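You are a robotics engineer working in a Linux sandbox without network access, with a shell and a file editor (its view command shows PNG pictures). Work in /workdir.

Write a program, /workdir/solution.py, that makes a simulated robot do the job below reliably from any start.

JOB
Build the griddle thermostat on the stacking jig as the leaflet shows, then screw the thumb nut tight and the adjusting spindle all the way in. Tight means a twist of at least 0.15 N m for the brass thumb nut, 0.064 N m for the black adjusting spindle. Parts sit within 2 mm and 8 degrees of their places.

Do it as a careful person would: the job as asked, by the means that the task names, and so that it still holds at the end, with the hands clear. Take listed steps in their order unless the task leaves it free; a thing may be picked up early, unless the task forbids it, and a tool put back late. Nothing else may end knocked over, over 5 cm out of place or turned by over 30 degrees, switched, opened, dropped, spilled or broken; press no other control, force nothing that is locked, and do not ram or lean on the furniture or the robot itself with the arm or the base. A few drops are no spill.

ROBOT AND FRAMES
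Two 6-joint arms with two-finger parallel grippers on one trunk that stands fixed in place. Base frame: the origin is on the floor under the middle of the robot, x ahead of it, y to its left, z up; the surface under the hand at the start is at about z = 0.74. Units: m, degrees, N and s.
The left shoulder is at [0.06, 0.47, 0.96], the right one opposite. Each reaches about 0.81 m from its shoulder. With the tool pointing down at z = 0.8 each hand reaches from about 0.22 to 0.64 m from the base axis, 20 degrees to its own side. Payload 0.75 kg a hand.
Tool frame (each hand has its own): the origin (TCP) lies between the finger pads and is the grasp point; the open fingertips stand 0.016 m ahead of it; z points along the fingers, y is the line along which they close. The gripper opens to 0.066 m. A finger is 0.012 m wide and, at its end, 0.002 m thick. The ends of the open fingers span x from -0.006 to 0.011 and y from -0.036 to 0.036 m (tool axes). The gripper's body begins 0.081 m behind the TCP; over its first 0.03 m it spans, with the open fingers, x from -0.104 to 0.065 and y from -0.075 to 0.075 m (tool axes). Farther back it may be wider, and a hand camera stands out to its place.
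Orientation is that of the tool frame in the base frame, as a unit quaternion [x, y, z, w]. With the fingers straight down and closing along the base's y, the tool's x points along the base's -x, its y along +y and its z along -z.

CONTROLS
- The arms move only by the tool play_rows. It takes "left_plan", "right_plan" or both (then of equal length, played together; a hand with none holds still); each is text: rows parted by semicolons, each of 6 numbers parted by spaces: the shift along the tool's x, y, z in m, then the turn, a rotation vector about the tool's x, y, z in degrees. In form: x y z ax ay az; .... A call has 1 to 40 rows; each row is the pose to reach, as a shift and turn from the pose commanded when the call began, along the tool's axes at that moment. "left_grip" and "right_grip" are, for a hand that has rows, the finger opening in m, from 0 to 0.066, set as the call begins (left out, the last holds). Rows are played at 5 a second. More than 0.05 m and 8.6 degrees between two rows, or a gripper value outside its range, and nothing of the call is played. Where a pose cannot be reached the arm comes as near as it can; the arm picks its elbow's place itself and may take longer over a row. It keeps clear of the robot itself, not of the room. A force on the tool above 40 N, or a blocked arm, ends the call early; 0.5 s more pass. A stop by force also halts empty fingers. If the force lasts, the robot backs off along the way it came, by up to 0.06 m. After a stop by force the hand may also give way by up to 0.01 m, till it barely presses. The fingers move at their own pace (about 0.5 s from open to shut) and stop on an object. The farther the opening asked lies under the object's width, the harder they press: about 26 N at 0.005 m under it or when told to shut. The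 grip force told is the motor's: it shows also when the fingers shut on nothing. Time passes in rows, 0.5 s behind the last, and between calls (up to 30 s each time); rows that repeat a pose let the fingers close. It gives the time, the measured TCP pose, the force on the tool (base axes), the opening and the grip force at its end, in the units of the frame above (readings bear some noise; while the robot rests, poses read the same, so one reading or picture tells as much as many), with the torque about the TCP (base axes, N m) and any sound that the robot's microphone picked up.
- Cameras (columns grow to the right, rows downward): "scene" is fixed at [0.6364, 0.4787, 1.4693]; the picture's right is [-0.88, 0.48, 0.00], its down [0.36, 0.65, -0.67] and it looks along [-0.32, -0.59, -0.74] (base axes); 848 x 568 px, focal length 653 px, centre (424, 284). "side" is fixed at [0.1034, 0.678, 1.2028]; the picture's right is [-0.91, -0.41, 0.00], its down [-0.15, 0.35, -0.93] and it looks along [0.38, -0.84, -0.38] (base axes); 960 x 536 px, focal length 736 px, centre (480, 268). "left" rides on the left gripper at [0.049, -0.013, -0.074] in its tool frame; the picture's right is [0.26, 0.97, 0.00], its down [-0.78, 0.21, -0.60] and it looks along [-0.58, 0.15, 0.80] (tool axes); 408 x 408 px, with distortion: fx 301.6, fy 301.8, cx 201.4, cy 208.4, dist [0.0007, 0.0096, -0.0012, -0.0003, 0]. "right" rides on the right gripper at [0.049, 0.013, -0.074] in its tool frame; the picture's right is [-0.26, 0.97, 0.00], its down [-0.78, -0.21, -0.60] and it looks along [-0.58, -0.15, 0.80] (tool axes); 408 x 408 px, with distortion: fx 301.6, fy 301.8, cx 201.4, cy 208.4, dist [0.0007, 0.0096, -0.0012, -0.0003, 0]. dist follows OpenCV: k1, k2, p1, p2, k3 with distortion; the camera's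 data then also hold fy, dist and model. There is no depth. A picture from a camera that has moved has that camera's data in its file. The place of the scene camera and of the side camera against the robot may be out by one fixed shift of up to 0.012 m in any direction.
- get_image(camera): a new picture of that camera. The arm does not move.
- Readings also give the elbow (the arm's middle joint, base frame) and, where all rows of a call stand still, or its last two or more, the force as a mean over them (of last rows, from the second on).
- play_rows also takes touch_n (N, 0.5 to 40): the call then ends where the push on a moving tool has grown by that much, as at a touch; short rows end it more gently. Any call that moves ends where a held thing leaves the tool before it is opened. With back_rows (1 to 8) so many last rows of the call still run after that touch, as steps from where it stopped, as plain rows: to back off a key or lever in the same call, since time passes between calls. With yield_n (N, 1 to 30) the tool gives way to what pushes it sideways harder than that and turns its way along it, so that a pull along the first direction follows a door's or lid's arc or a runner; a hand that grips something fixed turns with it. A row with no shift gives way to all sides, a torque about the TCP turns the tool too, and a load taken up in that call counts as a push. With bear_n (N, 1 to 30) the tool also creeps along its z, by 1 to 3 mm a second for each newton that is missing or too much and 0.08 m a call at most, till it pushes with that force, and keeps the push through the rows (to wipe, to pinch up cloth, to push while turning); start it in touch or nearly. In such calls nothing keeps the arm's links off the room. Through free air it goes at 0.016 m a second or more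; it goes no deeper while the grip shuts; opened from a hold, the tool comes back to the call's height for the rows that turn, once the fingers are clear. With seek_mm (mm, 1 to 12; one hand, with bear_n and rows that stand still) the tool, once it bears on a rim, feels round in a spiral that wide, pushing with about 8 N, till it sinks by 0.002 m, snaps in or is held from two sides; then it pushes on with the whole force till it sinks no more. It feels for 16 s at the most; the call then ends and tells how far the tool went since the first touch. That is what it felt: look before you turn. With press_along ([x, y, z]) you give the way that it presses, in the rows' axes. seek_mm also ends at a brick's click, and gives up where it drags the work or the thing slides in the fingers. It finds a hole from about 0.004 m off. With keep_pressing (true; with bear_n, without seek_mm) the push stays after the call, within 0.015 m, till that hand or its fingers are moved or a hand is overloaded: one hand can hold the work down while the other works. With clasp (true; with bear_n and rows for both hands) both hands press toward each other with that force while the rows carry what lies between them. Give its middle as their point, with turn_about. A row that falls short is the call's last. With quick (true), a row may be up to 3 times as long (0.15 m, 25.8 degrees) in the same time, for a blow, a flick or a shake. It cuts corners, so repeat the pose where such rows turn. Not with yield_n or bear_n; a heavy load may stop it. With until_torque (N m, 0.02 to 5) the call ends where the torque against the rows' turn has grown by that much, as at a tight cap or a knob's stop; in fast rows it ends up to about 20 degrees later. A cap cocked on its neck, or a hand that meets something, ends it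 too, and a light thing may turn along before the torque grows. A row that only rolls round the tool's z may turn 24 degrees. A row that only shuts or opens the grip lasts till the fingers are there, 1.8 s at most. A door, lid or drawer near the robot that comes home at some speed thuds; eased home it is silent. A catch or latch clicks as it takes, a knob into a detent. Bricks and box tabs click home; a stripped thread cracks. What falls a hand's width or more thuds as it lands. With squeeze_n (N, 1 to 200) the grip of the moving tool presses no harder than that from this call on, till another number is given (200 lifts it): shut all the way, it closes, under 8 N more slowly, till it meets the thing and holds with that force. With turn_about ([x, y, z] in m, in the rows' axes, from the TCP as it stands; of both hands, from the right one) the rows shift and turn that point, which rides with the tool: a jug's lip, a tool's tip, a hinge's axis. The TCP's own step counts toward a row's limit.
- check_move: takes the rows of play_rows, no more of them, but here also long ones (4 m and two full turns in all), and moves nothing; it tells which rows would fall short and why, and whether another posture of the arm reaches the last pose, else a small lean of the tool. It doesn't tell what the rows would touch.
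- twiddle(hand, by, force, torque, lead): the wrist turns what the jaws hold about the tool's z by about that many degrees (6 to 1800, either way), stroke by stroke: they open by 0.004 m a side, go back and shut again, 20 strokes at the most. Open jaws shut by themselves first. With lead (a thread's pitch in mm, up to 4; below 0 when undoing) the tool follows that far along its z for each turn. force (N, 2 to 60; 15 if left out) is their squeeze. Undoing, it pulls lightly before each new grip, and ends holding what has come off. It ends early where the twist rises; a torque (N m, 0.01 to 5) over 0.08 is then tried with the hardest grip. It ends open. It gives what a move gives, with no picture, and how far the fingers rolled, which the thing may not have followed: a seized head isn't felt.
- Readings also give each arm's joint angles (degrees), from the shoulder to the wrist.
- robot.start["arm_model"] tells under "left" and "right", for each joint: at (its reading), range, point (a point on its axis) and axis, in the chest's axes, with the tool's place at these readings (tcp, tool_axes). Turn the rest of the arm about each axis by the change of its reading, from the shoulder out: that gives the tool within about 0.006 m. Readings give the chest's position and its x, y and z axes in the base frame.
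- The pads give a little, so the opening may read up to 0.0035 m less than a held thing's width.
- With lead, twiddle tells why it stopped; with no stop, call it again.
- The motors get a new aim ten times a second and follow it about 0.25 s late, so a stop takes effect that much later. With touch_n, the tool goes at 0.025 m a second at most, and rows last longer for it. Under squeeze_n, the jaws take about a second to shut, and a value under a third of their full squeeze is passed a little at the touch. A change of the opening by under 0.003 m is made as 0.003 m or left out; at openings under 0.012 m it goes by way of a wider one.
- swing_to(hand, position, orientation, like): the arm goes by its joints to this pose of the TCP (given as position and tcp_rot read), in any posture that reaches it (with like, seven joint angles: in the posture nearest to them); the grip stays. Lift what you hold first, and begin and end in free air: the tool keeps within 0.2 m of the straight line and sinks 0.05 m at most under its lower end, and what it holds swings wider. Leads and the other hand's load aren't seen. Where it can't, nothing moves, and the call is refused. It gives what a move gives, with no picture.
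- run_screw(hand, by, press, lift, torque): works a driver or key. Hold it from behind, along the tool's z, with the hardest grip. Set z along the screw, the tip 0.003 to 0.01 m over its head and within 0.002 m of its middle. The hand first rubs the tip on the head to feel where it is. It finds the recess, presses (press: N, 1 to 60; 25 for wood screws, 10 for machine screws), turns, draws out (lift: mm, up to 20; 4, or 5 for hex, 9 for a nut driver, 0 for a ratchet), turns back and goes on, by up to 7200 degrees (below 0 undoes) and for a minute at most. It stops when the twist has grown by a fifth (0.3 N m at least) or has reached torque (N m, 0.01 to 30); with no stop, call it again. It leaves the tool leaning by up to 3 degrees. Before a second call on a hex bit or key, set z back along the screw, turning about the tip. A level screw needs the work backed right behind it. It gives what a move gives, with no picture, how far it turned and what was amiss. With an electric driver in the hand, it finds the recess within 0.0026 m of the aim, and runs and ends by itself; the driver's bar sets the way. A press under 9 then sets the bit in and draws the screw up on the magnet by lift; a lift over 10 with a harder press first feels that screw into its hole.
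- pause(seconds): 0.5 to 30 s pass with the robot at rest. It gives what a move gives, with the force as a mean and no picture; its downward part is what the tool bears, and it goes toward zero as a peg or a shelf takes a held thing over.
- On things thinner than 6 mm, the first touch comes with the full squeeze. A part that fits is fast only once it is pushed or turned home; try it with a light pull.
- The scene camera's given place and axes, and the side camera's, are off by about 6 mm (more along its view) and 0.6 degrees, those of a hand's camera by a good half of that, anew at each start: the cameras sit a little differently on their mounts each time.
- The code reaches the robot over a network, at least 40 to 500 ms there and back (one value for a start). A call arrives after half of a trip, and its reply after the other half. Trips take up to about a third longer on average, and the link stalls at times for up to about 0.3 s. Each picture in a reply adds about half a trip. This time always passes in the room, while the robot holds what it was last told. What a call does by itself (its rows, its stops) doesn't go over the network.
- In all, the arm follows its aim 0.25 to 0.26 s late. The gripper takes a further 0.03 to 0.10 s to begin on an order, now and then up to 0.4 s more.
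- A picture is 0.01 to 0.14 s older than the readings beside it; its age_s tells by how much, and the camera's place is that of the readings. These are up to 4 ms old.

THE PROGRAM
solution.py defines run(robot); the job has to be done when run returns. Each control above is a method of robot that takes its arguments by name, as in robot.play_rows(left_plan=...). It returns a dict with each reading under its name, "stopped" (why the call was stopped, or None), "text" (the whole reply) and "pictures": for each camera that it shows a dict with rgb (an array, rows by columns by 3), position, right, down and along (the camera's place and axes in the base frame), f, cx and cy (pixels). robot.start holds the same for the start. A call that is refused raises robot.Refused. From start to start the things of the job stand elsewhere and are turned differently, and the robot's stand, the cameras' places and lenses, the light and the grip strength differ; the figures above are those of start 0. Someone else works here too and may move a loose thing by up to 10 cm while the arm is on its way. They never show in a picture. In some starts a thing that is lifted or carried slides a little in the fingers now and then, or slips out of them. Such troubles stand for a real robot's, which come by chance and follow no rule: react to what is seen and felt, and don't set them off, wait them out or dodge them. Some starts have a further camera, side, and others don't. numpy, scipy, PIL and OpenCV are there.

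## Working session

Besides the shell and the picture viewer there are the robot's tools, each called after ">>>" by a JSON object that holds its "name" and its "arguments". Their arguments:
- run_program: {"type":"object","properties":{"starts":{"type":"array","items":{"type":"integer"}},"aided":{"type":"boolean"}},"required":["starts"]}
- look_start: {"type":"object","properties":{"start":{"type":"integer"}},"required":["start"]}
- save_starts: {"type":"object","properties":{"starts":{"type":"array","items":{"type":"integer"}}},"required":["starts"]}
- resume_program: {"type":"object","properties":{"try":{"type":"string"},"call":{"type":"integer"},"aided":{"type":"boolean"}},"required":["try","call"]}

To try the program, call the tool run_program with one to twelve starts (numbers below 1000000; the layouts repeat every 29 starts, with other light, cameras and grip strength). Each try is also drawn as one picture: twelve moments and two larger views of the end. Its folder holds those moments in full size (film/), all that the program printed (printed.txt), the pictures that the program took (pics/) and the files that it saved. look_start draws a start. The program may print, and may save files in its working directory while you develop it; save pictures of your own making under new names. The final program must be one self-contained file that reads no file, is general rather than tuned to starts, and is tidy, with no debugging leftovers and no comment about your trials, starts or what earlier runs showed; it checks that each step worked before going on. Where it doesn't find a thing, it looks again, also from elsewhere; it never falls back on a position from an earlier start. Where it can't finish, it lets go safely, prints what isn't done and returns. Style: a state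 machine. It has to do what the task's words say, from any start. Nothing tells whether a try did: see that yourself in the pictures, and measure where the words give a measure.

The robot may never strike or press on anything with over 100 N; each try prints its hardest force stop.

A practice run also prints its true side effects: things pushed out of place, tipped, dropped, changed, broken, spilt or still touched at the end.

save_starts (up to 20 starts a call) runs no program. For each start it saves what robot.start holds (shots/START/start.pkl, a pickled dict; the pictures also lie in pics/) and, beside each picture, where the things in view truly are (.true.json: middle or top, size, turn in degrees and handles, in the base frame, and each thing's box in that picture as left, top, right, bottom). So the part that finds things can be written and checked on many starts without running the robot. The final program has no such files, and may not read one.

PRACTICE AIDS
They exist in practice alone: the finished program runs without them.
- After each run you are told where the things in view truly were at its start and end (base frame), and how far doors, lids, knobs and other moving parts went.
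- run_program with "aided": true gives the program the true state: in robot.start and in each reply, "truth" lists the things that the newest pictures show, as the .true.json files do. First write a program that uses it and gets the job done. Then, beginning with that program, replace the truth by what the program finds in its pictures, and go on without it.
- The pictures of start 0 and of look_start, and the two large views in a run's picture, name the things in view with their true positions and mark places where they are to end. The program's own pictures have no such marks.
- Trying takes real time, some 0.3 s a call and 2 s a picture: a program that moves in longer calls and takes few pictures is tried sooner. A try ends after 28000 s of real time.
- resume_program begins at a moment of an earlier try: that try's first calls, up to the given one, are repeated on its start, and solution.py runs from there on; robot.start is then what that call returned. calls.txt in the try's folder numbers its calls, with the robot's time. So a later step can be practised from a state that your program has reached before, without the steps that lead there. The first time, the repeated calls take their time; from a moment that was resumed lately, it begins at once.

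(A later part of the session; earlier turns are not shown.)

```bash
cd /workdir && cat src/a_base.py src/b_shape.py src/c_view.py
```

```text
import itertools

import cv2
import numpy as np
from scipy.spatial import ConvexHull
from scipy.spatial.transform import Rotation

MM = 0.001
DEG = np.pi / 180
UP = np.array([0.0, 0.0, 1.0])
TABLE_Z = 0.74


# ---------------------------------------------------------------- poses

def rot_x(a):
    c, s = np.cos(a), np.sin(a)
    return np.array([[1, 0, 0], [0, c, -s], [0, s, c]])


def rot_y(a):
    c, s = np.cos(a), np.sin(a)
    return np.array([[c, 0, s], [0, 1, 0], [-s, 0, c]])


def rot_z(a):
    c, s = np.cos(a), np.sin(a)
    return np.array([[c, -s, 0], [s, c, 0], [0, 0, 1]])


def rot_exp(w):
    return cv2.Rodrigues(np.array(w, float))[0]


def rot_log(R):
    return Rotation.from_matrix(R).as_rotvec()


def cross(a, b):
    a, b = np.asarray(a), np.asarray(b)
    return np.stack([a[..., 1] * b[..., 2] - a[..., 2] * b[..., 1],
                     a[..., 2] * b[..., 0] - a[..., 0] * b[..., 2],
                     a[..., 0] * b[..., 1] - a[..., 1] * b[..., 0]], -1)


def norm(v):
    return np.sqrt(np.sum(np.square(v), -1))


def unit(v):
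    return v / (norm(v)[..., None] + 1e-12)


def wrap(a):
    return (a + np.pi) % (2 * np.pi) - np.pi


def pose(p=(0, 0, 0), R=np.eye(3)):
    T = np.eye(4)
    T[:3, :3], T[:3, 3] = R, p
    return T


def inv(T):
    return pose(-T[:3, :3].T @ T[:3, 3], T[:3, :3].T)


def apply(T, P):
    return np.asarray(P) @ T[:3, :3].T + T[:3, 3]


def shifted(T, d):
    return pose(T[:3, 3] + d, T[:3, :3])


def nudged(T, d):
    """T shifted by d[:3] and turned about its own origin by d[3:], in the outer frame's axes."""
    return pose(T[:3, 3] + d[:3], rot_exp(d[3:]) @ T[:3, :3])


def gap(A, B):
    """The nudge that takes pose B to pose A."""
    return np.r_[A[:3, 3] - B[:3, 3], rot_log(A[:3, :3] @ B[:3, :3].T)]


def turned_about(T, centre, R):
    return pose(centre + R @ (T[:3, 3] - centre), R @ T[:3, :3])


def yaw_of(T):
    return np.arctan2(T[1, 0], T[0, 0])


def tilt_of(T):
    return np.arccos(np.clip(T[2, 2], -1, 1))


def skew(v):
    return np.array([[0, -v[2], v[1]], [v[2], 0, -v[0]], [-v[1], v[0], 0]])
# ---------------------------------------------------------------- solid shapes

class Block:
    """A box, given by its spans in mm. With other spans for its top, it tapers."""

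    def __init__(self, x, y, z, stuff, top=None):
        spans = ((x, y), top or (x, y))
        self.corner = np.array([[[[spans[k][0][i], spans[k][1][j], z[k]] for k in (0, 1)]
                                 for j in (0, 1)] for i in (0, 1)]) * MM
        self.stuff, self.rim = stuff, self.corner.reshape(-1, 3)
        self.sides = [np.take(self.corner, end, axis) for axis in range(3) for end in (0, 1)]
        N = unit(np.array([cross(f[1, 1] - f[0, 0], f[0, 1] - f[1, 0]) for f in self.sides]) / MM ** 2)
        middles = np.array([f.mean((0, 1)) for f in self.sides])
        self.N = N * np.sign(np.sum(N * (middles - middles.mean(0)), 1))[:, None]
        self.d = np.sum(self.N * middles, 1)

    def depth(self, P):
        """How far points lie outside (negative inside)."""
        d = P @ self.N.T - self.d
        d = np.maximum(d[..., ::2], d[..., 1::2])
        return norm(np.maximum(d, 0)) + np.minimum(d.max(-1), 0)

    def span(self, P, D):
        """Where the rays P + t D enter and leave."""
        rate = D @ self.N.T
        t = (self.d - P @ self.N.T) / np.where(np.abs(rate) < 1e-9, 1e-9, rate)
        return np.where(rate <= -1e-9, t, -9).max(-1), np.where(rate > -1e-9, t, 9).min(-1)

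    def edges(self, step):
        """Per edge: points, and the normals of the two faces that meet there."""
        for (i, j), a, b in itertools.product(((0, 1), (0, 2), (1, 2)), (0, 1), (0, 1)):
            start, end = np.take(self.sides[2 * i + a], b, j - 1)
            n = int(norm(end - start) / step + 0.63)
            P = start + (end - start) * (np.arange(n)[:, None] + 0.5) / max(n, 1)
            yield P, np.tile(self.N[2 * i + a], (n, 1)), np.tile(self.N[2 * j + b], (n, 1))

    def faces(self, step):
        for f, N in zip(self.sides, self.N):
            n, m = (int(norm(d).max() / step + 0.99) for d in (f[1] - f[0], f[:, 1] - f[:, 0]))
            u, v = ((np.arange(k)[:, None] + 0.5) / k for k in (n, m))
            rows = f[0] + (f[1] - f[0]) * u[:, None]
            P = (rows[:, :1] + (rows[:, 1:] - rows[:, :1]) * v).reshape(-1, 3)
            yield P, np.tile(N, (len(P), 1))


class Rod:
    """An upright cylinder or blunt cone, given in mm. As a bore it is cut out of a shape."""

    def __init__(self, d, z, stuff=None, at=(0, 0)):
        self.r0, self.r1 = np.broadcast_to(d, 2) * MM / 2
        self.z0, self.z1 = np.array(z) * MM
        self.at = np.array(at) * MM
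        self.stuff = stuff
        self.rim = np.r_[self.circle(self.r0, self.z0, self.r0 / 2)[0], self.circle(self.r1, self.z1, self.r1 / 2)[0]]

    def radius(self, z):
        return self.r0 + (self.r1 - self.r0) * np.clip((z - self.z0) / (self.z1 - self.z0), 0, 1)

    def depth(self, P):
        z = P[..., 2]
        a, b = norm(P[..., :2] - self.at) - self.radius(z), np.maximum(self.z0 - z, z - self.z1)
        return np.hypot(np.maximum(a, 0), np.maximum(b, 0)) + np.minimum(np.maximum(a, b), 0)

    def span(self, P, D, radius=None):
        r = radius or min(self.r0, self.r1) * 0.7 + max(self.r0, self.r1) * 0.3
        x, y = P[:, 0] - self.at[0], P[:, 1] - self.at[1]
        a = D[:, 0] ** 2 + D[:, 1] ** 2 + 1e-12
        b = x * D[:, 0] + y * D[:, 1]
        root = np.sqrt(np.maximum(b * b - a * (x * x + y * y - r * r), 0))
        dz = np.where(np.abs(D[:, 2]) < 1e-9, 1e-9, D[:, 2])
        t0, t1 = (self.z0 - P[:, 2]) / dz, (self.z1 - P[:, 2]) / dz
        return np.maximum((-b - root) / a, np.minimum(t0, t1)), np.minimum((-b + root) / a, np.maximum(t0, t1))

    def circle(self, r, z, step):
        n = max(6, int(2 * np.pi * r / step + 0.63))
        a = (np.arange(n) + 0.5) * 2 * np.pi / n
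        out = np.stack([np.cos(a), np.sin(a), 0 * a], 1)
        return np.r_[self.at, z] + out * r, out

    def edges(self, step):
        for r, z, s in ((self.r0, self.z0, -1), (self.r1, self.z1, 1)):
            P, out = self.circle(r, z, step)
            yield P, out, np.tile(s * UP, (len(P), 1))

    def levels(self, step):
        n = int((self.z1 - self.z0) / step + 0.63)
        return self.z0 + (self.z1 - self.z0) * (np.arange(n) + 0.5) / max(n, 1)

    def faces(self, step):
        for z in self.levels(step):
            yield self.circle(self.radius(z), z, step)
        for r, z, s in ((self.r0, self.z0, -1), (self.r1, self.z1, 1)):
            for ring in np.arange(r - min(step, r) * 0.55, 0, -step * 0.8):
                P = self.circle(ring, z, step)[0]
                yield P, np.tile(s * UP, (len(P), 1))


class Shape:
    """Blocks and rods less bores, with sample points on the edges and faces."""

    def __init__(self, solids, bores=(), marks=(), step=1.3):
        self.solids, self.bores, self.step = solids, bores, step * MM
        found = [self._edge(*e, s.stuff, 1) for s in solids for e in s.edges(self.step)]
        found += [self._edge(*e, None, -1) for b in bores for e in b.edges(self.step)]
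        for mark in marks:
            P, out = mark.circle(mark.r1, mark.z1, self.step)
            found.append((P, cross(UP, out), out, np.tile(UP, (len(P), 1)), np.ones(len(P))))
        self.P, self.T, self.N1, self.N2, self.W = (np.concatenate(c) for c in zip(*found))
        self.flanks = [(s.at, z, s.radius(z), (s.r1 - s.r0) / (s.z1 - s.z0))
                       for s in solids if isinstance(s, Rod) for z in s.levels(self.step)]
        self.flanks = [np.array(c) for c in zip(*self.flanks)]
        skin = [(P, N, np.full(len(P), s.stuff)) for s in solids for P, N in s.faces(1.6 * self.step)]
        P, N, stuff = (np.concatenate(c) for c in zip(*skin))
        keep = (self.depth(P + 0.2 * MM * N) > 0) & (self.depth(P - 0.2 * MM * N) < 0)
        for mark in marks:
            keep &= mark.depth(P) > MM
        self.skin, self.skin_normal, self.skin_stuff = P[keep], N[keep], stuff[keep]
        self.hull = self.P[ConvexHull(self.P).vertices]
        self.centre = (self.P.min(0) + self.P.max(0)) / 2
        self.reach = norm(self.P - self.centre).max()

    def _edge(self, P, A, B, stuff, side):
        """Keeps the samples of a primitive's edge that are an edge of the whole shape."""
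        A = A * side
        filled = sum(self.depth(P + 0.12 * MM * (i * A + j * B)) < 0 for i in (-1, 1) for j in (-1, 1))
        keep = (filled == 1) | (filled == 3)
        weight = np.where(filled == 1, 1.0, 0.25)
        B = np.where((filled == 3)[:, None], -B, B)
        return P[keep], unit(cross(A, B))[keep], A[keep], B[keep], weight[keep]

    def depth(self, P, bored=True):
        d = np.min([s.depth(P) for s in self.solids], 0)
        for b in self.bores if bored else ():
            d = np.maximum(d, -b.depth(P))
        return d

    def hides(self, P, eye):
        """Which of the points are hidden from the eye by this shape, all in its own frame."""
        D = unit(eye - P)
        hidden = np.zeros(len(P), bool)
        near = np.flatnonzero(norm(cross(self.centre - P, D)) < self.reach)
        if len(near):
            P, D = P[near], D[near]
            holes = [b.span(P, D, max(b.r0, b.r1)) for b in self.bores]
            for s in self.solids:
                a, b = s.span(P, D)
                a = np.maximum(a, 0)
                hit = b - a > 0.25 * MM
                for c, d in holes:
                    hit &= (c > a + 0.25 * MM) | (d < b - 0.25 * MM)
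                hidden[near] |= hit
        return hidden

    def outline(self, eye, up):
        """Edge samples as seen from the eye: points, tangents, weights and outward directions."""
        D = unit(eye - self.P)
        a, b = np.sum(D * self.N1, 1), np.sum(D * self.N2, 1)
        P, T, out = self.P, self.T, (self.N1 + self.N2) * ((a > 0) != (b > 0))[:, None]
        W = self.W * np.where(np.minimum(self.N1 @ up, self.N2 @ up) < -0.8, 0.12, 1)
        keep = (a > 0) | (b > 0)
        if self.flanks:
            at, z, r, slope = self.flanks
            to_eye = eye[:2] - at
            c = (r + slope * (eye[2] - z)) / (norm(to_eye) + 1e-9)
            for s in (-1, 1):
                ang = np.arctan2(to_eye[:, 1], to_eye[:, 0]) + s * np.arccos(np.clip(c, -1, 1))
                radial = np.c_[np.cos(ang), np.sin(ang), 0 * ang]
                Q = np.c_[at, z] + radial * r[:, None]
                P, T = np.r_[P, Q], np.r_[T, unit(UP + radial * slope[:, None])]
                W, out = np.r_[W, np.ones(len(Q))], np.r_[out, radial]
                keep = np.r_[keep, np.abs(c) < 0.95]
        return P, T, W, out, keep
# ---------------------------------------------------------------- pictures and edge fitting

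TO_OPPONENT = np.array([[0.33, 0.42, 0.25], [0.8, -0.8, 0.0], [0.3, 0.3, -0.6]], np.float32)
WAYS = 8


class View:
    """One picture, free of distortion, with the pose T of its camera."""

    def __init__(self, pic):
        self.f, self.c = pic['f'], np.array([pic['cx'], pic['cy']], float)
        rgb = np.ascontiguousarray(pic['rgb'][..., :3])
        self.h, self.w = rgb.shape[:2]
        if pic.get('dist') is not None:
            K = np.array([[self.f, 0, self.c[0]], [0, pic['fy'], self.c[1]], [0, 0, 1]])
            plain = np.array([[self.f, 0, self.c[0]], [0, self.f, self.c[1]], [0, 0, 1]])
            maps = cv2.initUndistortRectifyMap(K, np.array(pic['dist']), None, plain, (self.w, self.h), cv2.CV_32FC1)
            rgb = cv2.remap(rgb, *maps, cv2.INTER_CUBIC, borderMode=cv2.BORDER_REPLICATE)
        self.rgb = rgb
        u, _, vt = np.linalg.svd(np.array([pic['right'], pic['down'], pic['along']]).T)
        self.T = pose(pic['position'], u @ vt)
        self._img = self._ways = None

    @property
    def img(self):
        if self._img is None:
            self._img = cv2.GaussianBlur(self.rgb.astype(np.float32) @ TO_OPPONENT.T, (0, 0), 0.6)
        return self._img

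    @property
    def ways(self):
        """For each of a few directions, how clear an edge runs across it at each pixel (0 to 1)."""
        if self._ways is None:
            gx, gy = (cv2.Sobel(self.img, cv2.CV_32F, *d, scale=0.125) for d in ((1, 0), (0, 1)))
            xx, xy, yy = (gx * gx).sum(2), (gx * gy).sum(2), (gy * gy).sum(2)
            total = xx + yy + 1e-6
            strength = total / (total + 36)
            self._ways = np.empty((WAYS, self.h, self.w), np.float32)
            for k in range(WAYS):
                c, s = np.cos(k * np.pi / WAYS), np.sin(k * np.pi / WAYS)
                self._ways[k] = strength * ((c * c * xx + 2 * c * s * xy + s * s * yy) / total) ** 4
        return self._ways

    def forget(self):
        self._img = self._ways = None

    def project(self, P):
        C = (P - self.T[:3, 3]) @ self.T[:3, :3]
        return C[..., :2] / np.maximum(C[..., 2:], 1e-4) * self.f + self.c

    def ray(self, uv):
        xy = (np.asarray(uv, float) - self.c) / self.f
        return unit(np.concatenate([xy, np.ones_like(xy[..., :1])], -1) @ self.T[:3, :3].T)

    def on_plane(self, uv, z):
        D = self.ray(uv)
        return self.T[:3, 3] + D * ((z - self.T[2, 3]) / np.minimum(D[..., 2], -1e-3))[..., None]

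    def shows(self, uv, margin=2):
        return (uv >= margin).all(-1) & (uv[..., 0] < self.w - 1 - margin) & (uv[..., 1] < self.h - 1 - margin)


class Trace:
    """The edges that a shape at pose T shows in a view."""

    def __init__(self, view, shape, T, others=(), every=1):
        eye = view.T[:3, 3]
        own_eye = apply(inv(T), eye)
        P, tangent, weight, out, keep = shape.outline(own_eye, T[2, :3])
        index = np.flatnonzero(keep)[::every]
        index = index[view.shows(view.project(apply(T, P[index])))]
        index = index[~shape.hides(P[index] + 0.15 * MM * unit(own_eye - P[index]), own_eye)]
        for other, place in others:
            to_other = inv(place)
            index = index[~other.hides(apply(to_other @ T, P[index]), apply(to_other, eye))]
        self.view, self.index = view, index
        self.own, self.own_tangent, self.own_out, self.weight = P[index], tangent[index], out[index], weight[index]
        self.place(T)

    def place(self, T):
        view = self.view
        self.P = apply(T, self.own)
        self.uv = view.project(self.P)
        along = view.project(self.P + 0.1 * MM * self.own_tangent @ T[:3, :3].T) - self.uv
        self.length = norm(along) / (0.1 * MM)
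        self.normal = unit(along) @ np.array([[0, 1], [-1, 0]])

    def measure(self, spread):
        """Looks across each edge sample for the picture's edge: offsets in pixels, and trust in them."""
        view = self.view
        if not len(self.uv):
            return np.zeros(0), np.zeros(0)
        step = 0.5 if spread < 2.1 else 1.0
        s = np.arange(-np.ceil(2.2 * spread + 1.5), np.ceil(2.2 * spread + 1.5) + 0.1, step)
        at = (self.uv[:, None] + self.normal[:, None] * s[:, None]).astype(np.float32)
        side = (self.normal[:, None] @ np.array([[0, 0.9], [-0.9, 0]])).astype(np.float32)
        profile = sum(cv2.remap(view.img, at + k * side, None, cv2.INTER_LINEAR, borderMode=cv2.BORDER_REPLICATE)
                      for k in (-1, 0, 1)) / 3
        slope = norm(profile[:, 2:] - profile[:, :-2]) / (2 * step)
        a, b, c = slope[:, :-2], slope[:, 1:-1], slope[:, 2:]
        peak = (b >= a) & (b > c) & view.shows(at[:, 2:-2], 1)
        where = s[2:-2] + step * np.clip(0.5 * (a - c) / np.minimum(a - 2 * b + c, -1e-6), -0.5, 0.5)
        odds = peak * b * b / (b * b + 36) * np.exp(-0.5 * (where / spread) ** 2)
        total = odds.sum(1) + 1e-9
        offset = (odds * where).sum(1) / total
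        scatter = (odds * (where - offset[:, None]) ** 2).sum(1) / total
        self.match = odds.max(1)
        return offset, self.weight * total / (total + 0.25) / (1 + 4 * scatter / spread ** 2)

    def slopes(self):
        """Pixels across the edge for each metre that a sample moves, in the base frame."""
        view = self.view
        C = (self.P - view.T[:3, 3]) @ view.T[:3, :3]
        g = np.c_[self.normal, -np.sum(self.normal * C[:, :2], 1) / C[:, 2]] * (view.f / C[:, 2:])
        return g @ view.T[:3, :3].T

    def jacobian(self, centre):
        """Pixels across the edge for a nudge of the shape about this centre."""
        g = self.slopes()
        return np.c_[g, cross(self.P - centre, g)]


def best_shift(trace, reach, doubt):
    """The shift of the traced edges in their picture that matches best, and the match (0 to 1)."""
    view = trace.view
    shown = view.shows(trace.uv)
    uv, normal, weight = trace.uv[shown], trace.normal[shown], trace.weight[shown]
    if weight.sum() < 6:
        return np.zeros(2), 0.0
    ways = np.pad(view.ways, ((0, 0), (reach, reach + 1), (reach, reach + 1)), constant_values=0.1)
    way = np.round(np.arctan2(normal[:, 1], normal[:, 0]) / np.pi * WAYS).astype(int) % WAYS
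    score = np.zeros((2 * reach + 1, 2 * reach + 1), np.float32)
    for (u, v), k, w in zip((uv + 0.5).astype(int), way, weight):
        score += w * ways[k, v:v + 2 * reach + 1, u:u + 2 * reach + 1]
    score = cv2.GaussianBlur(score, (0, 0), 1.0)
    far = (np.arange(-reach, reach + 1) / doubt) ** 2
    v, u = np.unravel_index((score / (1 + 0.03 * (far + far[:, None]))).argmax(), score.shape)
    return np.array([u - reach, v - reach], float), score[v, u] / weight.sum()
```

```bash
cd /workdir && cat src/d_things.py src/e_belief.py
```

```text
# ---------------------------------------------------------------- the parts and fixtures (mm)

STEEL, BRASS, COPPER, WHITE, BROWN, BLACK, CREAM, BLUED, TABLE = range(9)


def screws(x0, x1, y, z):
    return [Rod(7.4, (z - 1, z + 0.1), at=(x, side * (y - 7))) for x in (x0 + 7, x1 - 7) for side in (-1, 1)]


def pin(d, height, cone, at):
    return [Rod(d, (0, height), STEEL, at), Rod((d, 2), (height, height + cone), STEEL, at)]


def strip(x0, x1, thick, stuff):
    return [Block((x0, x1), (-8, 8), (0, thick), stuff), Rod(20, (0, thick), stuff)]


def spring(tail, contact, stuff):
    return Shape(strip(0, 50, 1.1, stuff) + [Block((tail, 0), (-5, 5), (0, 1.1), stuff),
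                                             Block((tail, tail + 1.1), (-5, 5), (1.1, 11), stuff),
                                             Rod(7, contact, STEEL, (44, 0))], [Rod(12.4, (0, 1.1))])


def finger(side):
    def y(*span):
        return sorted(0.4 + side * v for v in span)
    return Shape([Block((-22.6, 19.5), y(6, 26.5), (-40, 16), BLACK, top=((-1.5, 8.3), y(0, 1.5)))], step=1.5)


def finger_root(side):
    return Shape([Block((-24, 27), sorted((side * 9, side * 70)), (-70, -42), BLACK,
                        top=((-24, 25), sorted((side * 6, side * 70))))], step=12)


SHAPES = {
    'jig': Shape([Block((-46, 78), (-29, 29), (-14, 0), STEEL)] + pin(5, 5.6, 2, (-22, 0))
                 + pin(6, 22.5, 3, (26, -11.6)) + pin(6, 22.5, 3, (26, 11.6)), marks=screws(-46, 78, 29, 0), step=2),
    'rack': Shape([Block((-62, 62), (-68, 68), (0, 8), CREAM), Block((-27, -21), (-54, 54), (8, 17), CREAM),
                   Block((11, 17), (-54, 54), (8, 17), CREAM)], marks=screws(-62, 62, 68, 8), step=2.5),
    'tray': Shape([Block((-70, 70), (-50, 50), (0, 8), CREAM), Block((-21, -15), (-40, -12), (8, 17), CREAM),
                   Block((25, 31), (-40, -12), (8, 17), CREAM), Rod(5.2, (8, 16), CREAM, (-38, 22)),
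                   Rod(14, (8, 30), CREAM, (32, 22))], [Rod(7, (8, 30), at=(32, 22))],
                  marks=screws(-70, 70, 50, 8), step=2.5),
    'leaflet': Shape([Block((-210, 210), (-96, -92), (0, 265), WHITE, top=((-210, 210), (50, 54)))], step=12),
    'platform': Shape([Block((-200, 180), (-640, 640), (770, 833), BLACK)], step=40),
    'bracket': Shape(strip(-30, 62, 2.5, STEEL) + [Rod(6, (2.5, 43), STEEL), Rod((6, 4.4), (43, 44), STEEL),
                                                   Block((59.5, 62), (-12, 12), (0, 30.1), STEEL),
                                                   Block((59.5, 62), (-12, -8.6), (30.1, 35), STEEL),
                                                   Block((59.5, 62), (8.6, 12), (30.1, 35), STEEL)],
                     [Rod(5.6, (0, 2.5), at=(-22, 0))]),
    'bimetal': Shape(strip(0, 50, 1.2, BLUED) + [Rod(7, (1.2, 9), WHITE, (44, 0))], [Rod(6.4, (0, 1.2))]),
    'brass': spring(-35, (1.1, 4.8), BRASS),
    'copper': spring(-26, (-3.8, 0), COPPER),
    'bridge': Shape(strip(0, 66, 2.4, STEEL) + [Rod(14.6, (2.4, 11.6), BRASS, (44, 0))],
                    [Rod(6.7, (0, 2.4)), Rod(6, (0, 11.6), at=(44, 0))]),
    'tube': Shape([Rod(11.8, (0, 26), BROWN)], [Rod(6.4, (0, 26))]),
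    'ring': Shape([Rod(22, (0, 8), WHITE)], [Rod(12.3, (0, 8))]),
    'nut': Shape([Rod(13, (0, 3), BRASS), Rod(23.6, (3, 13), BRASS)], [Rod(6.9, (0, 13))]),
    'spindle': Shape([Rod(4.8, (0, 5), WHITE), Rod(5.2, (5, 18), STEEL), Rod(11, (18, 24), STEEL),
                      Rod(25, (24, 36), BLACK)]),
}
ROUND, TWO_ENDED = ('tube', 'ring', 'nut', 'spindle'), ('tube', 'ring')
FINGERS = {side: (finger(side), finger_root(side)) for side in (-1, 1)}


def resting(kind, tilt):
    R = rot_y(tilt * DEG)
    return pose([0, 0, TABLE_Z - (SHAPES[kind].P @ R[2]).min()], R)


RESTS = {kind: [resting(kind, tilt) for tilt in tilts] for kind, tilts in {
    'jig': (0,), 'rack': (0,), 'tray': (0,), 'leaflet': (0,), 'bracket': (0,), 'bimetal': (0, 188.8), 'brass': (0, 175.6), 'copper': (-3.3, 172.5), 'bridge': (0, 191.1),
    'tube': (0, 90), 'ring': (0, 90), 'nut': (0, 180, 90), 'spindle': (67, 180)}.items()}


def rest_like(kind, T):
    """The pose of rest on the table that is most nearly the same way up as T."""
    if kind in ROUND:
        up = abs(T[2, 2]) if kind in TWO_ENDED else T[2, 2]
        return min(RESTS[kind], key=lambda R: abs(np.arccos(np.clip(up, -1, 1)) - tilt_of(R)))
    return max(RESTS[kind], key=lambda R: R[2, :3] @ T[2, :3])
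# ---------------------------------------------------------------- what is believed of arms and things

def spread_of(shift, turn):
    """Six standard deviations from mm and degrees, each given as one number or as three."""
    return np.r_[np.broadcast_to(shift, 3) * MM, np.broadcast_to(turn, 3) * DEG]


def lever(arm):
    """Carries a nudge over to a point that lies this far from its centre."""
    A = np.eye(6)
    A[:3, 3:] = -skew(arm)
    return A


def both(R):
    return np.kron(np.eye(2), R)


class Thing:
    """A part or fixture. Its pose is kept in the base frame, or in the tool frame while it is held."""

    def __init__(self, kind, T):
        self.kind, self.shape = kind, SHAPES[kind]
        self.own, self.holder, self.at = T, None, None

    @property
    def T(self):
        return self.holder.tool @ self.own if self.holder else self.own

    def state(self):
        return self.own

    def set(self, state, d):
        self.own = nudged(state, d)


class Belief:
    """One Gaussian over the errors of both arms and the poses of all things, fed with pictures."""

    SLOTS = 18
    TRACE_NOISE = np.diag(spread_of(0.08, 0.12) ** 2)

    def __init__(self, arms):
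        self.arms, self.things = arms, []
        self.P = np.eye(len(arms) * 24 + self.SLOTS * 6)
        self.first = np.ones(len(self.P))
        for k, arm in enumerate(arms):
            arm.at = np.arange(24) + 24 * k
            self.reset(arm.at, arm.DOUBT)
            arm.belief = self

    def reset(self, at, sigma):
        self.P[at], self.P[:, at] = 0, 0
        self.P[at, at] = self.first[at] = sigma ** 2

    def soften(self):
        """Forgets most of what the pictures told, so that they can be fitted once more."""
        self.P = np.linalg.inv(0.1 * np.linalg.inv(self.P) + np.diag(0.9 / self.first))

    def add(self, thing, sigma):
        used = {t.at[0] for t in self.things}
        thing.at = np.arange(6) + next(k for k in range(48, len(self.P), 6) if k not in used)
        self.things.append(thing)
        self.reset(thing.at, sigma)
        return thing

    def put(self, thing, T, sigma, holder=None, on=None):
        """Sets a thing's pose anew: held in a hand, resting on another thing, or alone."""
        thing.own, thing.holder = T, holder
        self.reset(thing.at, sigma)
        if on is not None:
            A = lever(T[:3, 3] - on.T[:3, 3])
            self.P[thing.at] += A @ self.P[on.at]
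            self.P[:, thing.at] += self.P[:, on.at] @ A.T

    def loosen(self, thing, sigma):
        self.P[thing.at, thing.at] += sigma ** 2

    def fade(self, at, keep, sigma):
        self.P[at] *= keep
        self.P[:, at] *= keep
        self.P[at, at] += (1 - keep ** 2) * sigma ** 2

    def effect(self, thing, holder, point):
        """How the unknowns nudge a thing, or the hand that holds it, about a point."""
        A = np.zeros((6, len(self.P)))
        if holder:
            A[:, holder.at] = holder.effect(point)
        if thing:
            A[:, thing.at] = lever(point - thing.T[:3, 3]) @ both(holder.tool[:3, :3] if holder else np.eye(3))
        return A

    def bodies(self):
        """All that may show in a picture: shape, pose, thing and holder."""
        found = [(t.shape, t.T, t, t.holder) for t in self.things]
        for arm in self.arms:
            for side, shapes in FINGERS.items():
                found += [(s, arm.finger_pose(side), None, arm) for s in shapes]
        return found

    def traces(self, view, arm):
        bodies = self.bodies()
        eye = view.T[:3, 3]
        near = [k for k, (shape, T, _, _) in enumerate(bodies)
                if unit(apply(T, shape.centre) - eye) @ view.T[:3, 2]
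                > np.cos(0.8 + np.arcsin(min(1, shape.reach / norm(apply(T, shape.centre) - eye))))]
        found = []
        for k in near:
            shape, T, thing, holder = bodies[k]
            if norm(T[:3, 3] - eye) > 0.45 or shape.step > 0.01:
                continue
            trace = Trace(view, shape, T, [bodies[j][:2] for j in near if j != k])
            if thing is None:
                trace.weight = 1.0 * ((trace.own[:, 2] > -0.022) & (norm(trace.own_out) > 0))
            if np.count_nonzero(trace.weight > 0.5) >= 6:
                trace.body, trace.thing, trace.centre = k, thing, trace.P.mean(0)
                trace.A = self.effect(thing, holder, trace.centre) - arm.camera_effect(trace.centre, len(self.P))
                found.append(trace)
        return found

    def align(self, view, arm, thing, T):
        """Takes in, roughly, that a picture shows a thing at this pose as reckoned from the view's."""
        centre = apply(thing.T, thing.shape.centre)
        seen = arm.camera @ inv(view.T) @ T
        sideways = np.linalg.svd([centre - arm.camera[:3, 3]])[2][1:]
        pick = np.r_[np.c_[sideways, np.zeros((2, 3))], [[0, 0, 0, 0, 0, 1]]]
        A = pick @ (self.effect(thing, None, centre) - arm.camera_effect(centre, len(self.P)))
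        to_centre = pose(thing.shape.centre)
        gain = self.P @ A.T @ np.linalg.inv(A @ self.P @ A.T + np.diag([2 * MM, 2 * MM, DEG]) ** 2)
        d = gain @ pick @ gap(seen @ to_centre, thing.T @ to_centre)
        self.P = self.P - gain @ A @ self.P
        for node in self.arms + self.things:
            node.set(node.state(), d[node.at])

    def observe(self, view, arm):
        """Fits all that shows in a hand camera's picture. Gives each thing's match (0 to 1)."""
        nodes = self.arms + self.things
        states = [n.state() for n in nodes]

        def move_to(d):
            for node, state in zip(nodes, states):
                node.set(state, d[node.at])
            view.T = arm.camera

        move_to(np.zeros(len(self.P)))
        d = self.first_guess(view, arm, move_to)
        traces = self.traces(view, arm)
        matches = {}
        for _ in range(2):
            d, H = self.settle(traces, d, move_to)
            matches.update({t.thing: t.quality for t in traces if t.thing})
            poor = [t for t in traces if t.quality < 0.3]
            if not poor:
                break
            traces = [t for t in traces if t not in poor]
        P = np.linalg.inv(H)
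        self.P = (P + P.T) / 2
        view.forget()
        return matches

    def first_guess(self, view, arm, move_to):
        """Slides each outline over the picture as far as it may be off, the largest first."""
        P, d = self.P.copy(), np.zeros(len(self.P))
        traces = self.traces(view, arm)
        for trace in sorted(traces, key=lambda t: (t.thing is not None, -t.weight.sum())):
            C = (trace.centre - view.T[:3, 3]) @ view.T[:3, :3]
            A = np.c_[np.eye(2), -C[:2] / C[2]] @ view.T[:3, :3].T @ trace.A[:3] * view.f / C[2]
            doubt = np.sqrt(np.linalg.eigvalsh(A @ P @ A.T)[1])
            if doubt < 2:
                continue
            trace.place(self.bodies()[trace.body][1])
            shift, match = best_shift(trace, int(min(3 * doubt, 55)), doubt)
            if match > 0.25:
                gain = P @ A.T @ np.linalg.inv(A @ P @ A.T + np.eye(2) * (1 + doubt / 15) ** 2)
                d, P = d + gain @ shift, P - gain @ A @ P
                move_to(d)
        self.guess = P
        return d

    def settle(self, traces, d, move_to):
        prior = np.linalg.inv(self.P)
        for t in traces:
            J = t.jacobian(t.centre)
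            t.first = np.clip(1.5 * np.sqrt(np.mean(np.sum(J @ (t.A @ self.guess @ t.A.T) * J, 1))), 1.2, 6)
        for share in np.linspace(0, 1, 8):
            H, g = prior.copy(), -prior @ d
            bodies = self.bodies()
            for t in traces:
                t.place(bodies[t.body][1])
                spread = t.first * (0.8 / t.first) ** share
                offset, weight = t.measure(spread)
                J = t.jacobian(t.centre)
                weighted = J.T * (weight * 0.3 / spread ** 2)
                damp = np.linalg.inv(np.eye(6) + weighted @ J @ self.TRACE_NOISE)
                H += t.A.T @ damp @ weighted @ J @ t.A
                g += t.A.T @ damp @ weighted @ offset
                t.quality = t.match @ t.weight / t.weight.sum()
            d = d + np.linalg.solve(H, g)
            move_to(d)
        return d, H
```

```bash
cd /workdir && cat src/f_arm.py src/g_plan.py
```

```text
# ---------------------------------------------------------------- the arms

UPPER_ARM, FOREARM, HAND, ELBOW_SET = 0.30588, 0.3, 0.19975, 11.31 * DEG
LOW = np.array([-175, -104, 18, -175, -105, -175]) * DEG
HIGH = np.array([175, 70, 178, 175, 126, 175]) * DEG
EASY_LOW = np.array([-175, -104, 18, -175, 8, -175]) * DEG
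FULL_OPEN = 0.066


class Arm:
    """One arm: its readings, what is known of their errors, and moves that allow for sag and friction."""

    JOINT_DOUBT = np.array([1.5, 1.5, 2, 3, 3, 3]) * DEG
    LOCAL_DOUBT = spread_of(0.4, 0.1)
    DOUBT = np.r_[JOINT_DOUBT, spread_of(8, 0.5), spread_of(3.5, 0.5), LOCAL_DOUBT]

    def __init__(self, robot, name):
        self.robot, self.name = robot, name
        self.side = s = 1 if name == 'left' else -1
        self.shoulder = np.array([0.06, 0.47 * s, 0.96])
        axes = np.array([[0.256 * s, 0.9667, 0], [-0.7756, 0.2052 * s, -0.597], [-0.577, 0.153 * s, 0.802]])
        u, _, vt = np.linalg.svd(axes.T)
        self.mount = pose([0.0486, -0.013 * s, -0.0738], u @ vt)
        self.offset, self.base, self.local = np.zeros(6), pose(self.shoulder), np.zeros(6)
        self.belief, self.q = None, None
        self.read(robot.start)
        self.aim = self.q.copy()

    # The geometry.

    def chain(self, q):
        """The joints' places and axes and the tool's pose, from the shoulder."""
        s = self.side
        A = rot_z(-s * q[0])
        elbow = A @ rot_y(q[1] + ELBOW_SET)[:, 2] * UPPER_ARM
        B = A @ rot_y(q[1] + q[2])
        wrist = elbow + B[:, 2] * FOREARM
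        C = B @ rot_z(-s * q[3])
        R = C @ rot_y(q[4]) @ rot_z(-s * q[5])
        return (np.array([0 * UP, 0 * UP, elbow, elbow, wrist, wrist]),
                np.array([-s * UP, A[:, 1], A[:, 1], -s * B[:, 2], C[:, 1], -s * R[:, 2]]),
                pose(wrist + R[:, 2] * HAND, R))

    def tool_at(self, q):
        return nudged(self.base @ self.chain(q + self.offset)[2], self.local)

    def joints_for(self, T):
        """The readings at which the tool truly has this pose, or these poses; not a number out of reach."""
        back = inv(self.base)
        R = back[:3, :3] @ rot_exp(-self.local[3:]) @ T[..., :3, :3]
        wrist = apply(back, T[..., :3, 3] - self.local[:3]) - R[..., 2] * HAND
        c = (norm(wrist) ** 2 - UPPER_ARM ** 2 - FOREARM ** 2) / (2 * UPPER_ARM * FOREARM)
        turn, bend = np.arctan2(wrist[..., 1], wrist[..., 0]), np.arccos(np.where(np.abs(c) < 1, c, np.nan))
        lift = (np.arctan2(norm(wrist[..., :2]), wrist[..., 2])
                - np.arctan2(FOREARM * np.sin(bend), UPPER_ARM + FOREARM * c))
        across = np.stack([-np.sin(turn), np.cos(turn), 0 * turn], -1)
        along = cross(across, UP) * np.sin(lift + bend)[..., None] + UP * np.cos(lift + bend)[..., None]
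        M = np.stack([cross(across, along), across, along], -2) @ R
        s = -self.side
        q = np.stack([s * turn, lift - ELBOW_SET, bend + ELBOW_SET, s * np.arctan2(M[..., 1, 2], M[..., 0, 2]),
                      np.arccos(np.clip(M[..., 2, 2], -1, 1)), s * np.arctan2(M[..., 2, 1], -M[..., 2, 0])], -1)
        return wrap(q - self.offset)

    def ease(self, T):
        """How far, in degrees, the arm stays from its limits and from a straight wrist at these poses."""
        q = self.joints_for(T)
        return np.nan_to_num(np.minimum(q - EASY_LOW, HIGH - q).min(-1) / DEG, nan=-90)

    def finger_pose(self, side):
        return self.tool @ pose([0, side * self.opening / 2, 0])

    @property
    def camera(self):
        return self.tool @ self.mount

    # The unknowns, as the belief handles them.

    def state(self):
        return self.offset, self.base, self.mount, self.local

    def set(self, state, d):
        self.offset, self.base = state[0] + d[:6], nudged(state[1], d[6:12])
        self.mount, self.local = nudged(state[2], d[12:18]), state[3] + d[18:]
        self.tool = self.tool_at(self.q)

    def effect(self, point):
        places, axes, _ = self.chain(self.q + self.offset)
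        axes = axes @ self.base[:3, :3].T
        joints = np.c_[cross(axes, point - apply(self.base, places)), axes].T
        return np.c_[joints, lever(point - self.base[:3, 3]), np.zeros((6, 6)), lever(point - self.tool[:3, 3])]

    def camera_effect(self, point, size):
        A = np.zeros((6, size))
        A[:, self.at] = self.effect(point)
        A[:, self.at[12:18]] = lever(point - self.camera[:3, 3]) @ both(self.tool[:3, :3])
        return A

    # Readings and moves.

    def read(self, reply):
        """Takes the joint angles, refined by the finer reading of the tool's pose."""
        q = np.delete(reply[self.name + '_joint angles'], 2) * DEG
        told = pose(reply[self.name + '_position'] - self.shoulder,
                    Rotation.from_quat(reply[self.name + '_tcp_rot']).as_matrix())
        places, axes, T = self.chain(q)
        weight = 1 / spread_of(0.03, 0.04)
        J = np.c_[cross(axes, T[:3, 3] - places), axes].T * weight[:, None]
        q = q + np.linalg.solve(J.T @ J + np.eye(6) / (0.04 * DEG) ** 2, J.T @ (gap(told, T) * weight))
        if self.belief:
            keep = np.exp(-norm(q - self.q) / (40 * DEG))
            self.local = self.local * keep
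            self.belief.fade(self.at[18:], keep, self.LOCAL_DOUBT)
        self.q, self.tool, self.reply = q, self.tool_at(q), reply
        self.opening = reply[self.name + '_opening']

    def give(self, q):
        """For each joint: the aim's lead that bears the arm's weight, and the lead that friction takes."""
        places, axes, T = self.chain(q)
        elbow, wrist = places[2], places[4]
        masses = ((0.8, elbow * 0.7, 2), (0.7, elbow + (wrist - elbow) * 0.6, 4), (0.75, apply(T, [0, 0, -0.115]), 6))
        load = sum(np.sum(axes * cross(at - places, -9.81 * m * UP), 1) * (np.arange(6) < n) for m, at, n in masses)
        sag = -load * np.array([0, 0.17, 0.16, 0.55, 0.55, 0])
        friction = np.array([0.25, 0.15, 0.15, 0.12, 0.12, 0.35]) + np.abs(load) * np.array([0, 0.087, 0.09, 0, 0, 0])
        return sag * DEG, friction * DEG

    def told(self, q):
        return shifted(self.chain(q)[2], self.shoulder)

    def anchor(self):
        """Makes the commanded pose known again, without moving."""
        self.aim = np.clip(self.q + self.give(self.q)[0], LOW + 0.01, HIGH - 0.01)
        T = self.told(self.aim)
        self.read(self.robot.swing_to(hand=self.name, position=T[:3, 3].tolist(),
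                                      orientation=Rotation.from_matrix(T[:3, :3]).as_quat().tolist(),
                                      like=np.insert(self.aim / DEG, 2, 0).tolist()))

    def play(self, aims, grip=None, **options):
        """Plays joint aims as rows. False if the robot stopped on the way."""
        steps = [self.aim]
        for aim in np.clip(aims, LOW + 0.005, HIGH - 0.005):
            d = gap(self.told(aim), self.told(steps[-1]))
            n = int(max(norm(d[:3]) / 0.045, norm(d[3:]) / (8 * DEG))) + 1
            steps += list(np.linspace(steps[-1], aim, n + 1)[1:])
        if grip is not None:
            options[self.name + '_grip'] = float(np.clip(grip, 0, FULL_OPEN))
        for k in range(1, len(steps), 40):
            back = inv(self.told(self.aim))
            rows = [back @ self.told(q) for q in steps[k:k + 40]]
            plan = ';'.join(' '.join('%.6f' % v for v in np.r_[T[:3, 3], rot_log(T[:3, :3]) / DEG]) for T in rows)
            self.read(self.robot.play_rows(**{self.name + '_plan': plan}, **options))
            self.aim = steps[k:k + 40][-1]
            if self.reply['stopped']:
                print('%s arm stopped: %s' % (self.name, self.reply['stopped']))
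                self.anchor()
                return False
        return True

    def follow(self, path, grip=None, rest=True, **options):
        """Takes the joints along a path. With rest, the aim is then left where they do not creep."""
        aims, last = [], self.q
        for q in path:
            sag, friction = self.give(q)
            aims.append(q + sag + friction * np.clip((q - last) / (0.04 * DEG), -1, 1))
            last = q
        aims += [aims[-1]] * 2 + [last + sag] * rest
        return self.play(aims, grip, **options)

    def line(self, T, step=0.02):
        """The joint path along a straight line to a pose of the tool, or None."""
        d = gap(T, self.tool)
        n = int(max(norm(d[:3]) / step, norm(d[3:]) / (6 * DEG))) + 1
        path = self.joints_for(np.array([nudged(self.tool, d * k / n) for k in range(1, n + 1)]))
        return None if np.isnan(path).any() else path

    def swing(self, q, grip=None):
        n = int(max(np.abs(q - self.q) / (np.array([3, 3, 4, 7, 6, 7.5]) * DEG))) + 1
        return self.follow(np.linspace(self.q, q, n + 1)[1:], grip)

    def jaws(self, opening, **options):
        return self.play([self.aim] * 3, opening, **options)

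    def view(self):
        view = View(self.robot.get_image(camera=self.name)['pictures'][self.name])
        view.T = self.camera
        return view
# ---------------------------------------------------------------- choosing grips

TIP = np.array([3.4, 0.4, 16]) * MM
DOWN = np.diag([-1.0, 1.0, -1.0])
JAW = Block((-22.6, 19.5), (6, 26.5), (-40, 16), BLACK, top=((-1.5, 8.3), (0, 1.5)))
JAW_ROOT = Block((-24, 27), (6, 42), (-81, -40), BLACK)
BODY = Block((-104, 65), (-75, 75), (-190, -81), BLACK)


class Grip:
    """A way to hold a part: the middle of the fingertips lies at a point of it, the hand leans about the jaws' line."""

    def __init__(self, point, turn, lean, width, worth=0.0):
        R = rot_z(turn * DEG) @ rot_y(lean * DEG) @ DOWN
        self.T = pose(np.array(point) * MM - R @ TIP, R)
        self.point, self.turn, self.lean, self.width, self.worth = point, turn, lean, width * MM, worth


def hand_room(tool, opening, cloud):
    """The least gaps of the fingers and of the rest of the hand to a cloud of points, and of the fingers to the table."""
    Q = apply(inv(tool), cloud)
    half = np.c_[Q[:, 0], np.abs(Q[:, 1] - TIP[1]) - opening / 2, Q[:, 2]]
    near = norm(half) < 0.07
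    fingers = JAW.depth(half[near]).min(initial=1)
    rest = min(BODY.depth(Q).min(initial=1), JAW_ROOT.depth(half).min(initial=1),
               apply(tool, BODY.corner.reshape(-1, 3))[:, 2].min() - TABLE_Z)
    tips = JAW.corner.reshape(-1, 3) + [0, opening / 2, 0]
    return fingers, rest, apply(tool, np.r_[tips, tips * [1, -1, 1]])[:, 2].min() - TABLE_Z


def cloud_of(things, near, radius=0.22):
    P = np.concatenate([apply(t.T, np.r_[t.shape.skin, t.shape.P[::2]]) for t in things])
    return P[norm(P[:, :2] - near[:2]) < radius]


def camera_aimed(arm, target, distance, slant, around, roll):
    """The tool's pose from which its camera shows the target in the clear part of the picture."""
    R = rot_z(around) @ rot_y(slant) @ DOWN @ rot_z(roll) @ rot_x(-12 * DEG)
    eye = target + rot_z(around) @ rot_y(slant) @ UP * distance
    return pose(eye, R) @ inv(arm.mount)


LEANS = [s * a for a in (0, 8, 14, 20, 25, 30, 35, 40, 45, 50, 55) for s in (1, -1)][1:]


def lean_worth(lean):
    return (lean > 0) - abs(lean) / 12


def grips_across(points, turns, width, worth=0.0):
    return [Grip(p, turn, lean, width, worth + lean_worth(lean))
            for p in points for turn in turns for lean in LEANS]


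def edge_grips(places):
    """Grips on a strip's edges, with the lowest corner of the fingers more or less far under it."""
    return [Grip((x, 0, 4.9 * np.sin(abs(lean) * DEG) - depth), turn, lean, 16, worth - loss + lean_worth(lean))
            for x, worth in places for depth, loss in ((3, 0), (2.1, 1), (1.4, 3))
            for turn in (0, 180) for lean in LEANS]


GRIPS = {
    'bracket': grips_across([(0, 0, 20)], range(0, 360, 15), 6),
    'bimetal': edge_grips(((11, -0.5), (14, 0), (17, -0.5))),
    'brass': edge_grips(((11, -0.5), (14, 0), (17, -0.5))),
    'copper': edge_grips(((11, -0.5), (14, 0), (17, -0.5), (21, -1.5))),
    'bridge': edge_grips(((13, 0), (17, 0), (22, -0.5), (27, -1.5))),
    'tube': grips_across([(0, 0, 14)], [0], 11.8),
    'ring': grips_across([(0, 0, 3.2)], [0], 22),
    'nut': grips_across([(0, 0, 6)], [0], 23.6),
    'spindle': grips_across([(0, 0, 28)], [0], 25),
}


def like_poses(kind, T):
    """The poses in which a part looks the same as at T, with its y axis level."""
    if kind not in ROUND:
        return np.array([T])
    if abs(T[2, 2]) > 0.95:
        found = [T @ pose(R=rot_z(a * DEG)) for a in range(0, 360, 10)]
    else:
        found = [T @ pose(R=rot_z(np.arctan2(T[2, 1], T[2, 0]) + a)) for a in (0, np.pi)]
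    if kind in TWO_ENDED:
        found += [S @ pose(2 * SHAPES[kind].centre, DOWN) for S in found]
    return np.array(found)


def reach_score(arm, tools):
    """How well the arm gets to these poses from above: 0 at best."""
    above = tools.copy()
    above[..., 2, 3] += 0.07
    ease = np.minimum(arm.ease(tools), arm.ease(above))
    low = (tools[..., 2:3, :3] @ BODY.corner.reshape(-1, 3).T).min((-1, -2)) + tools[..., 2, 3] - TABLE_Z
    return np.where((ease > 4) & (low > 5 * MM), np.minimum(ease - 14, 0) * 0.6, -np.inf)


def room_score(tool, opening, cloud):
    fingers, rest, table = np.min([hand_room(shifted(tool, h * MM * UP), opening, cloud) for h in (2, 14)], 0) / MM
    if fingers < 0.8 or rest < 6 or table < 1.8:
        return -np.inf
    return min(fingers - 4, 0) * 1.5 + min(rest - 20, 0) * 0.4


class Stance:
    """How well each arm can use each grip on a part at one place."""

    def __init__(self, arms, kind, T, others, play):
        self.grips, self.poses, self.play = GRIPS[kind], like_poses(kind, T), play
        self.tools = self.poses @ np.array([g.T for g in self.grips])[:, None]
        self.scores = np.array([reach_score(arm, self.tools) for arm in arms])
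        self.others, self.cloud, self.checked = others, None, set()

    def best(self):
        return self.scores.max(2)

    def check(self, arm, grip):
        """Takes the hand's room into the best score of this arm and grip. False if it was in already."""
        at = grip, self.scores[arm, grip].argmax()
        if at in self.checked:
            return False
        if self.cloud is None:
            self.cloud = cloud_of(self.others, self.poses[0, :3, 3])
        self.checked.add(at)
        self.scores[(slice(None),) + at] += room_score(self.tools[at], self.grips[grip].width + self.play, self.cloud)
        return True

    def pose_for(self, arm, grip):
        return self.poses[self.scores[arm, grip].argmax()]


class Carry:
    """The best arm and grip for taking a part from one stance to another."""

    def __init__(self, arms, begin, end, floor=-np.inf):
        worth = np.array([g.worth for g in begin.grips])
        while True:
            total = begin.best() + end.best() + worth
            at = np.unravel_index(total.argmax(), total.shape)
            self.score = total[at]
            if self.score <= floor or not (end.check(*at) or begin.check(*at)):
                break
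        self.arm, self.grip = arms[at[0]], begin.grips[at[1]]
        self.start, self.to = begin.pose_for(*at), end.pose_for(*at)


def resting_places(part, others, goal):
    """Poses on free table where the part could be laid down the same way up, each with its detour, least first."""
    rest = rest_like(part.kind, part.T)
    cloud = cloud_of(others, goal, 1)[::3, :2]
    upright = part.kind in ROUND and abs(rest[2, 2]) > 0.95
    spots = np.array(list(itertools.product(np.arange(0.27, 0.56, 0.035), np.arange(-0.35, 0.36, 0.035))))
    detours = 10 * norm(spots - goal[:2]) + 5 * norm(spots - part.T[:2, 3])
    for detour, (x, y) in zip(np.sort(detours), spots[detours.argsort()]):
        near = cloud[norm(cloud - (x, y)) < 0.08]
        for yaw in range(0, 1 if upright else 360, 30):
            T = pose(R=rot_z(yaw * DEG)) @ rest
            T[:2, 3] += (x, y) - apply(T, part.shape.centre)[:2]
            outline = apply(T, part.shape.P[::12])[:, :2]
            if not len(near) or norm(outline[:, None] - near).min() > 0.022:
                yield detour, T


def plan_carry(arms, part, goal, things):
    """The next carry that brings the part to its goal, and whether it ends there."""
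    others = [t for t in things if t is not part]
    begin, end = Stance(arms, part.kind, part.T, others, 9 * MM), Stance(arms, part.kind, goal, others, 6 * MM)
    best, direct = Carry(arms, begin, end), True
    floor = best.score
    for count, (detour, T) in enumerate(resting_places(part, others, goal[:3, 3]) if floor < -12 else ()):
        if floor > -12 - count / 10:
            break
        halfway, cost = Stance(arms, part.kind, T, others, 9 * MM), 4 + detour
        first = Carry(arms, begin, halfway, floor + cost)
        if first.score > floor + cost:
            score = first.score + Carry(arms, halfway, end, floor + cost - first.score).score - cost
            if score > floor:
                floor, best, direct = score, first, False
    return (best, direct) if floor > -np.inf else (None, False)
```

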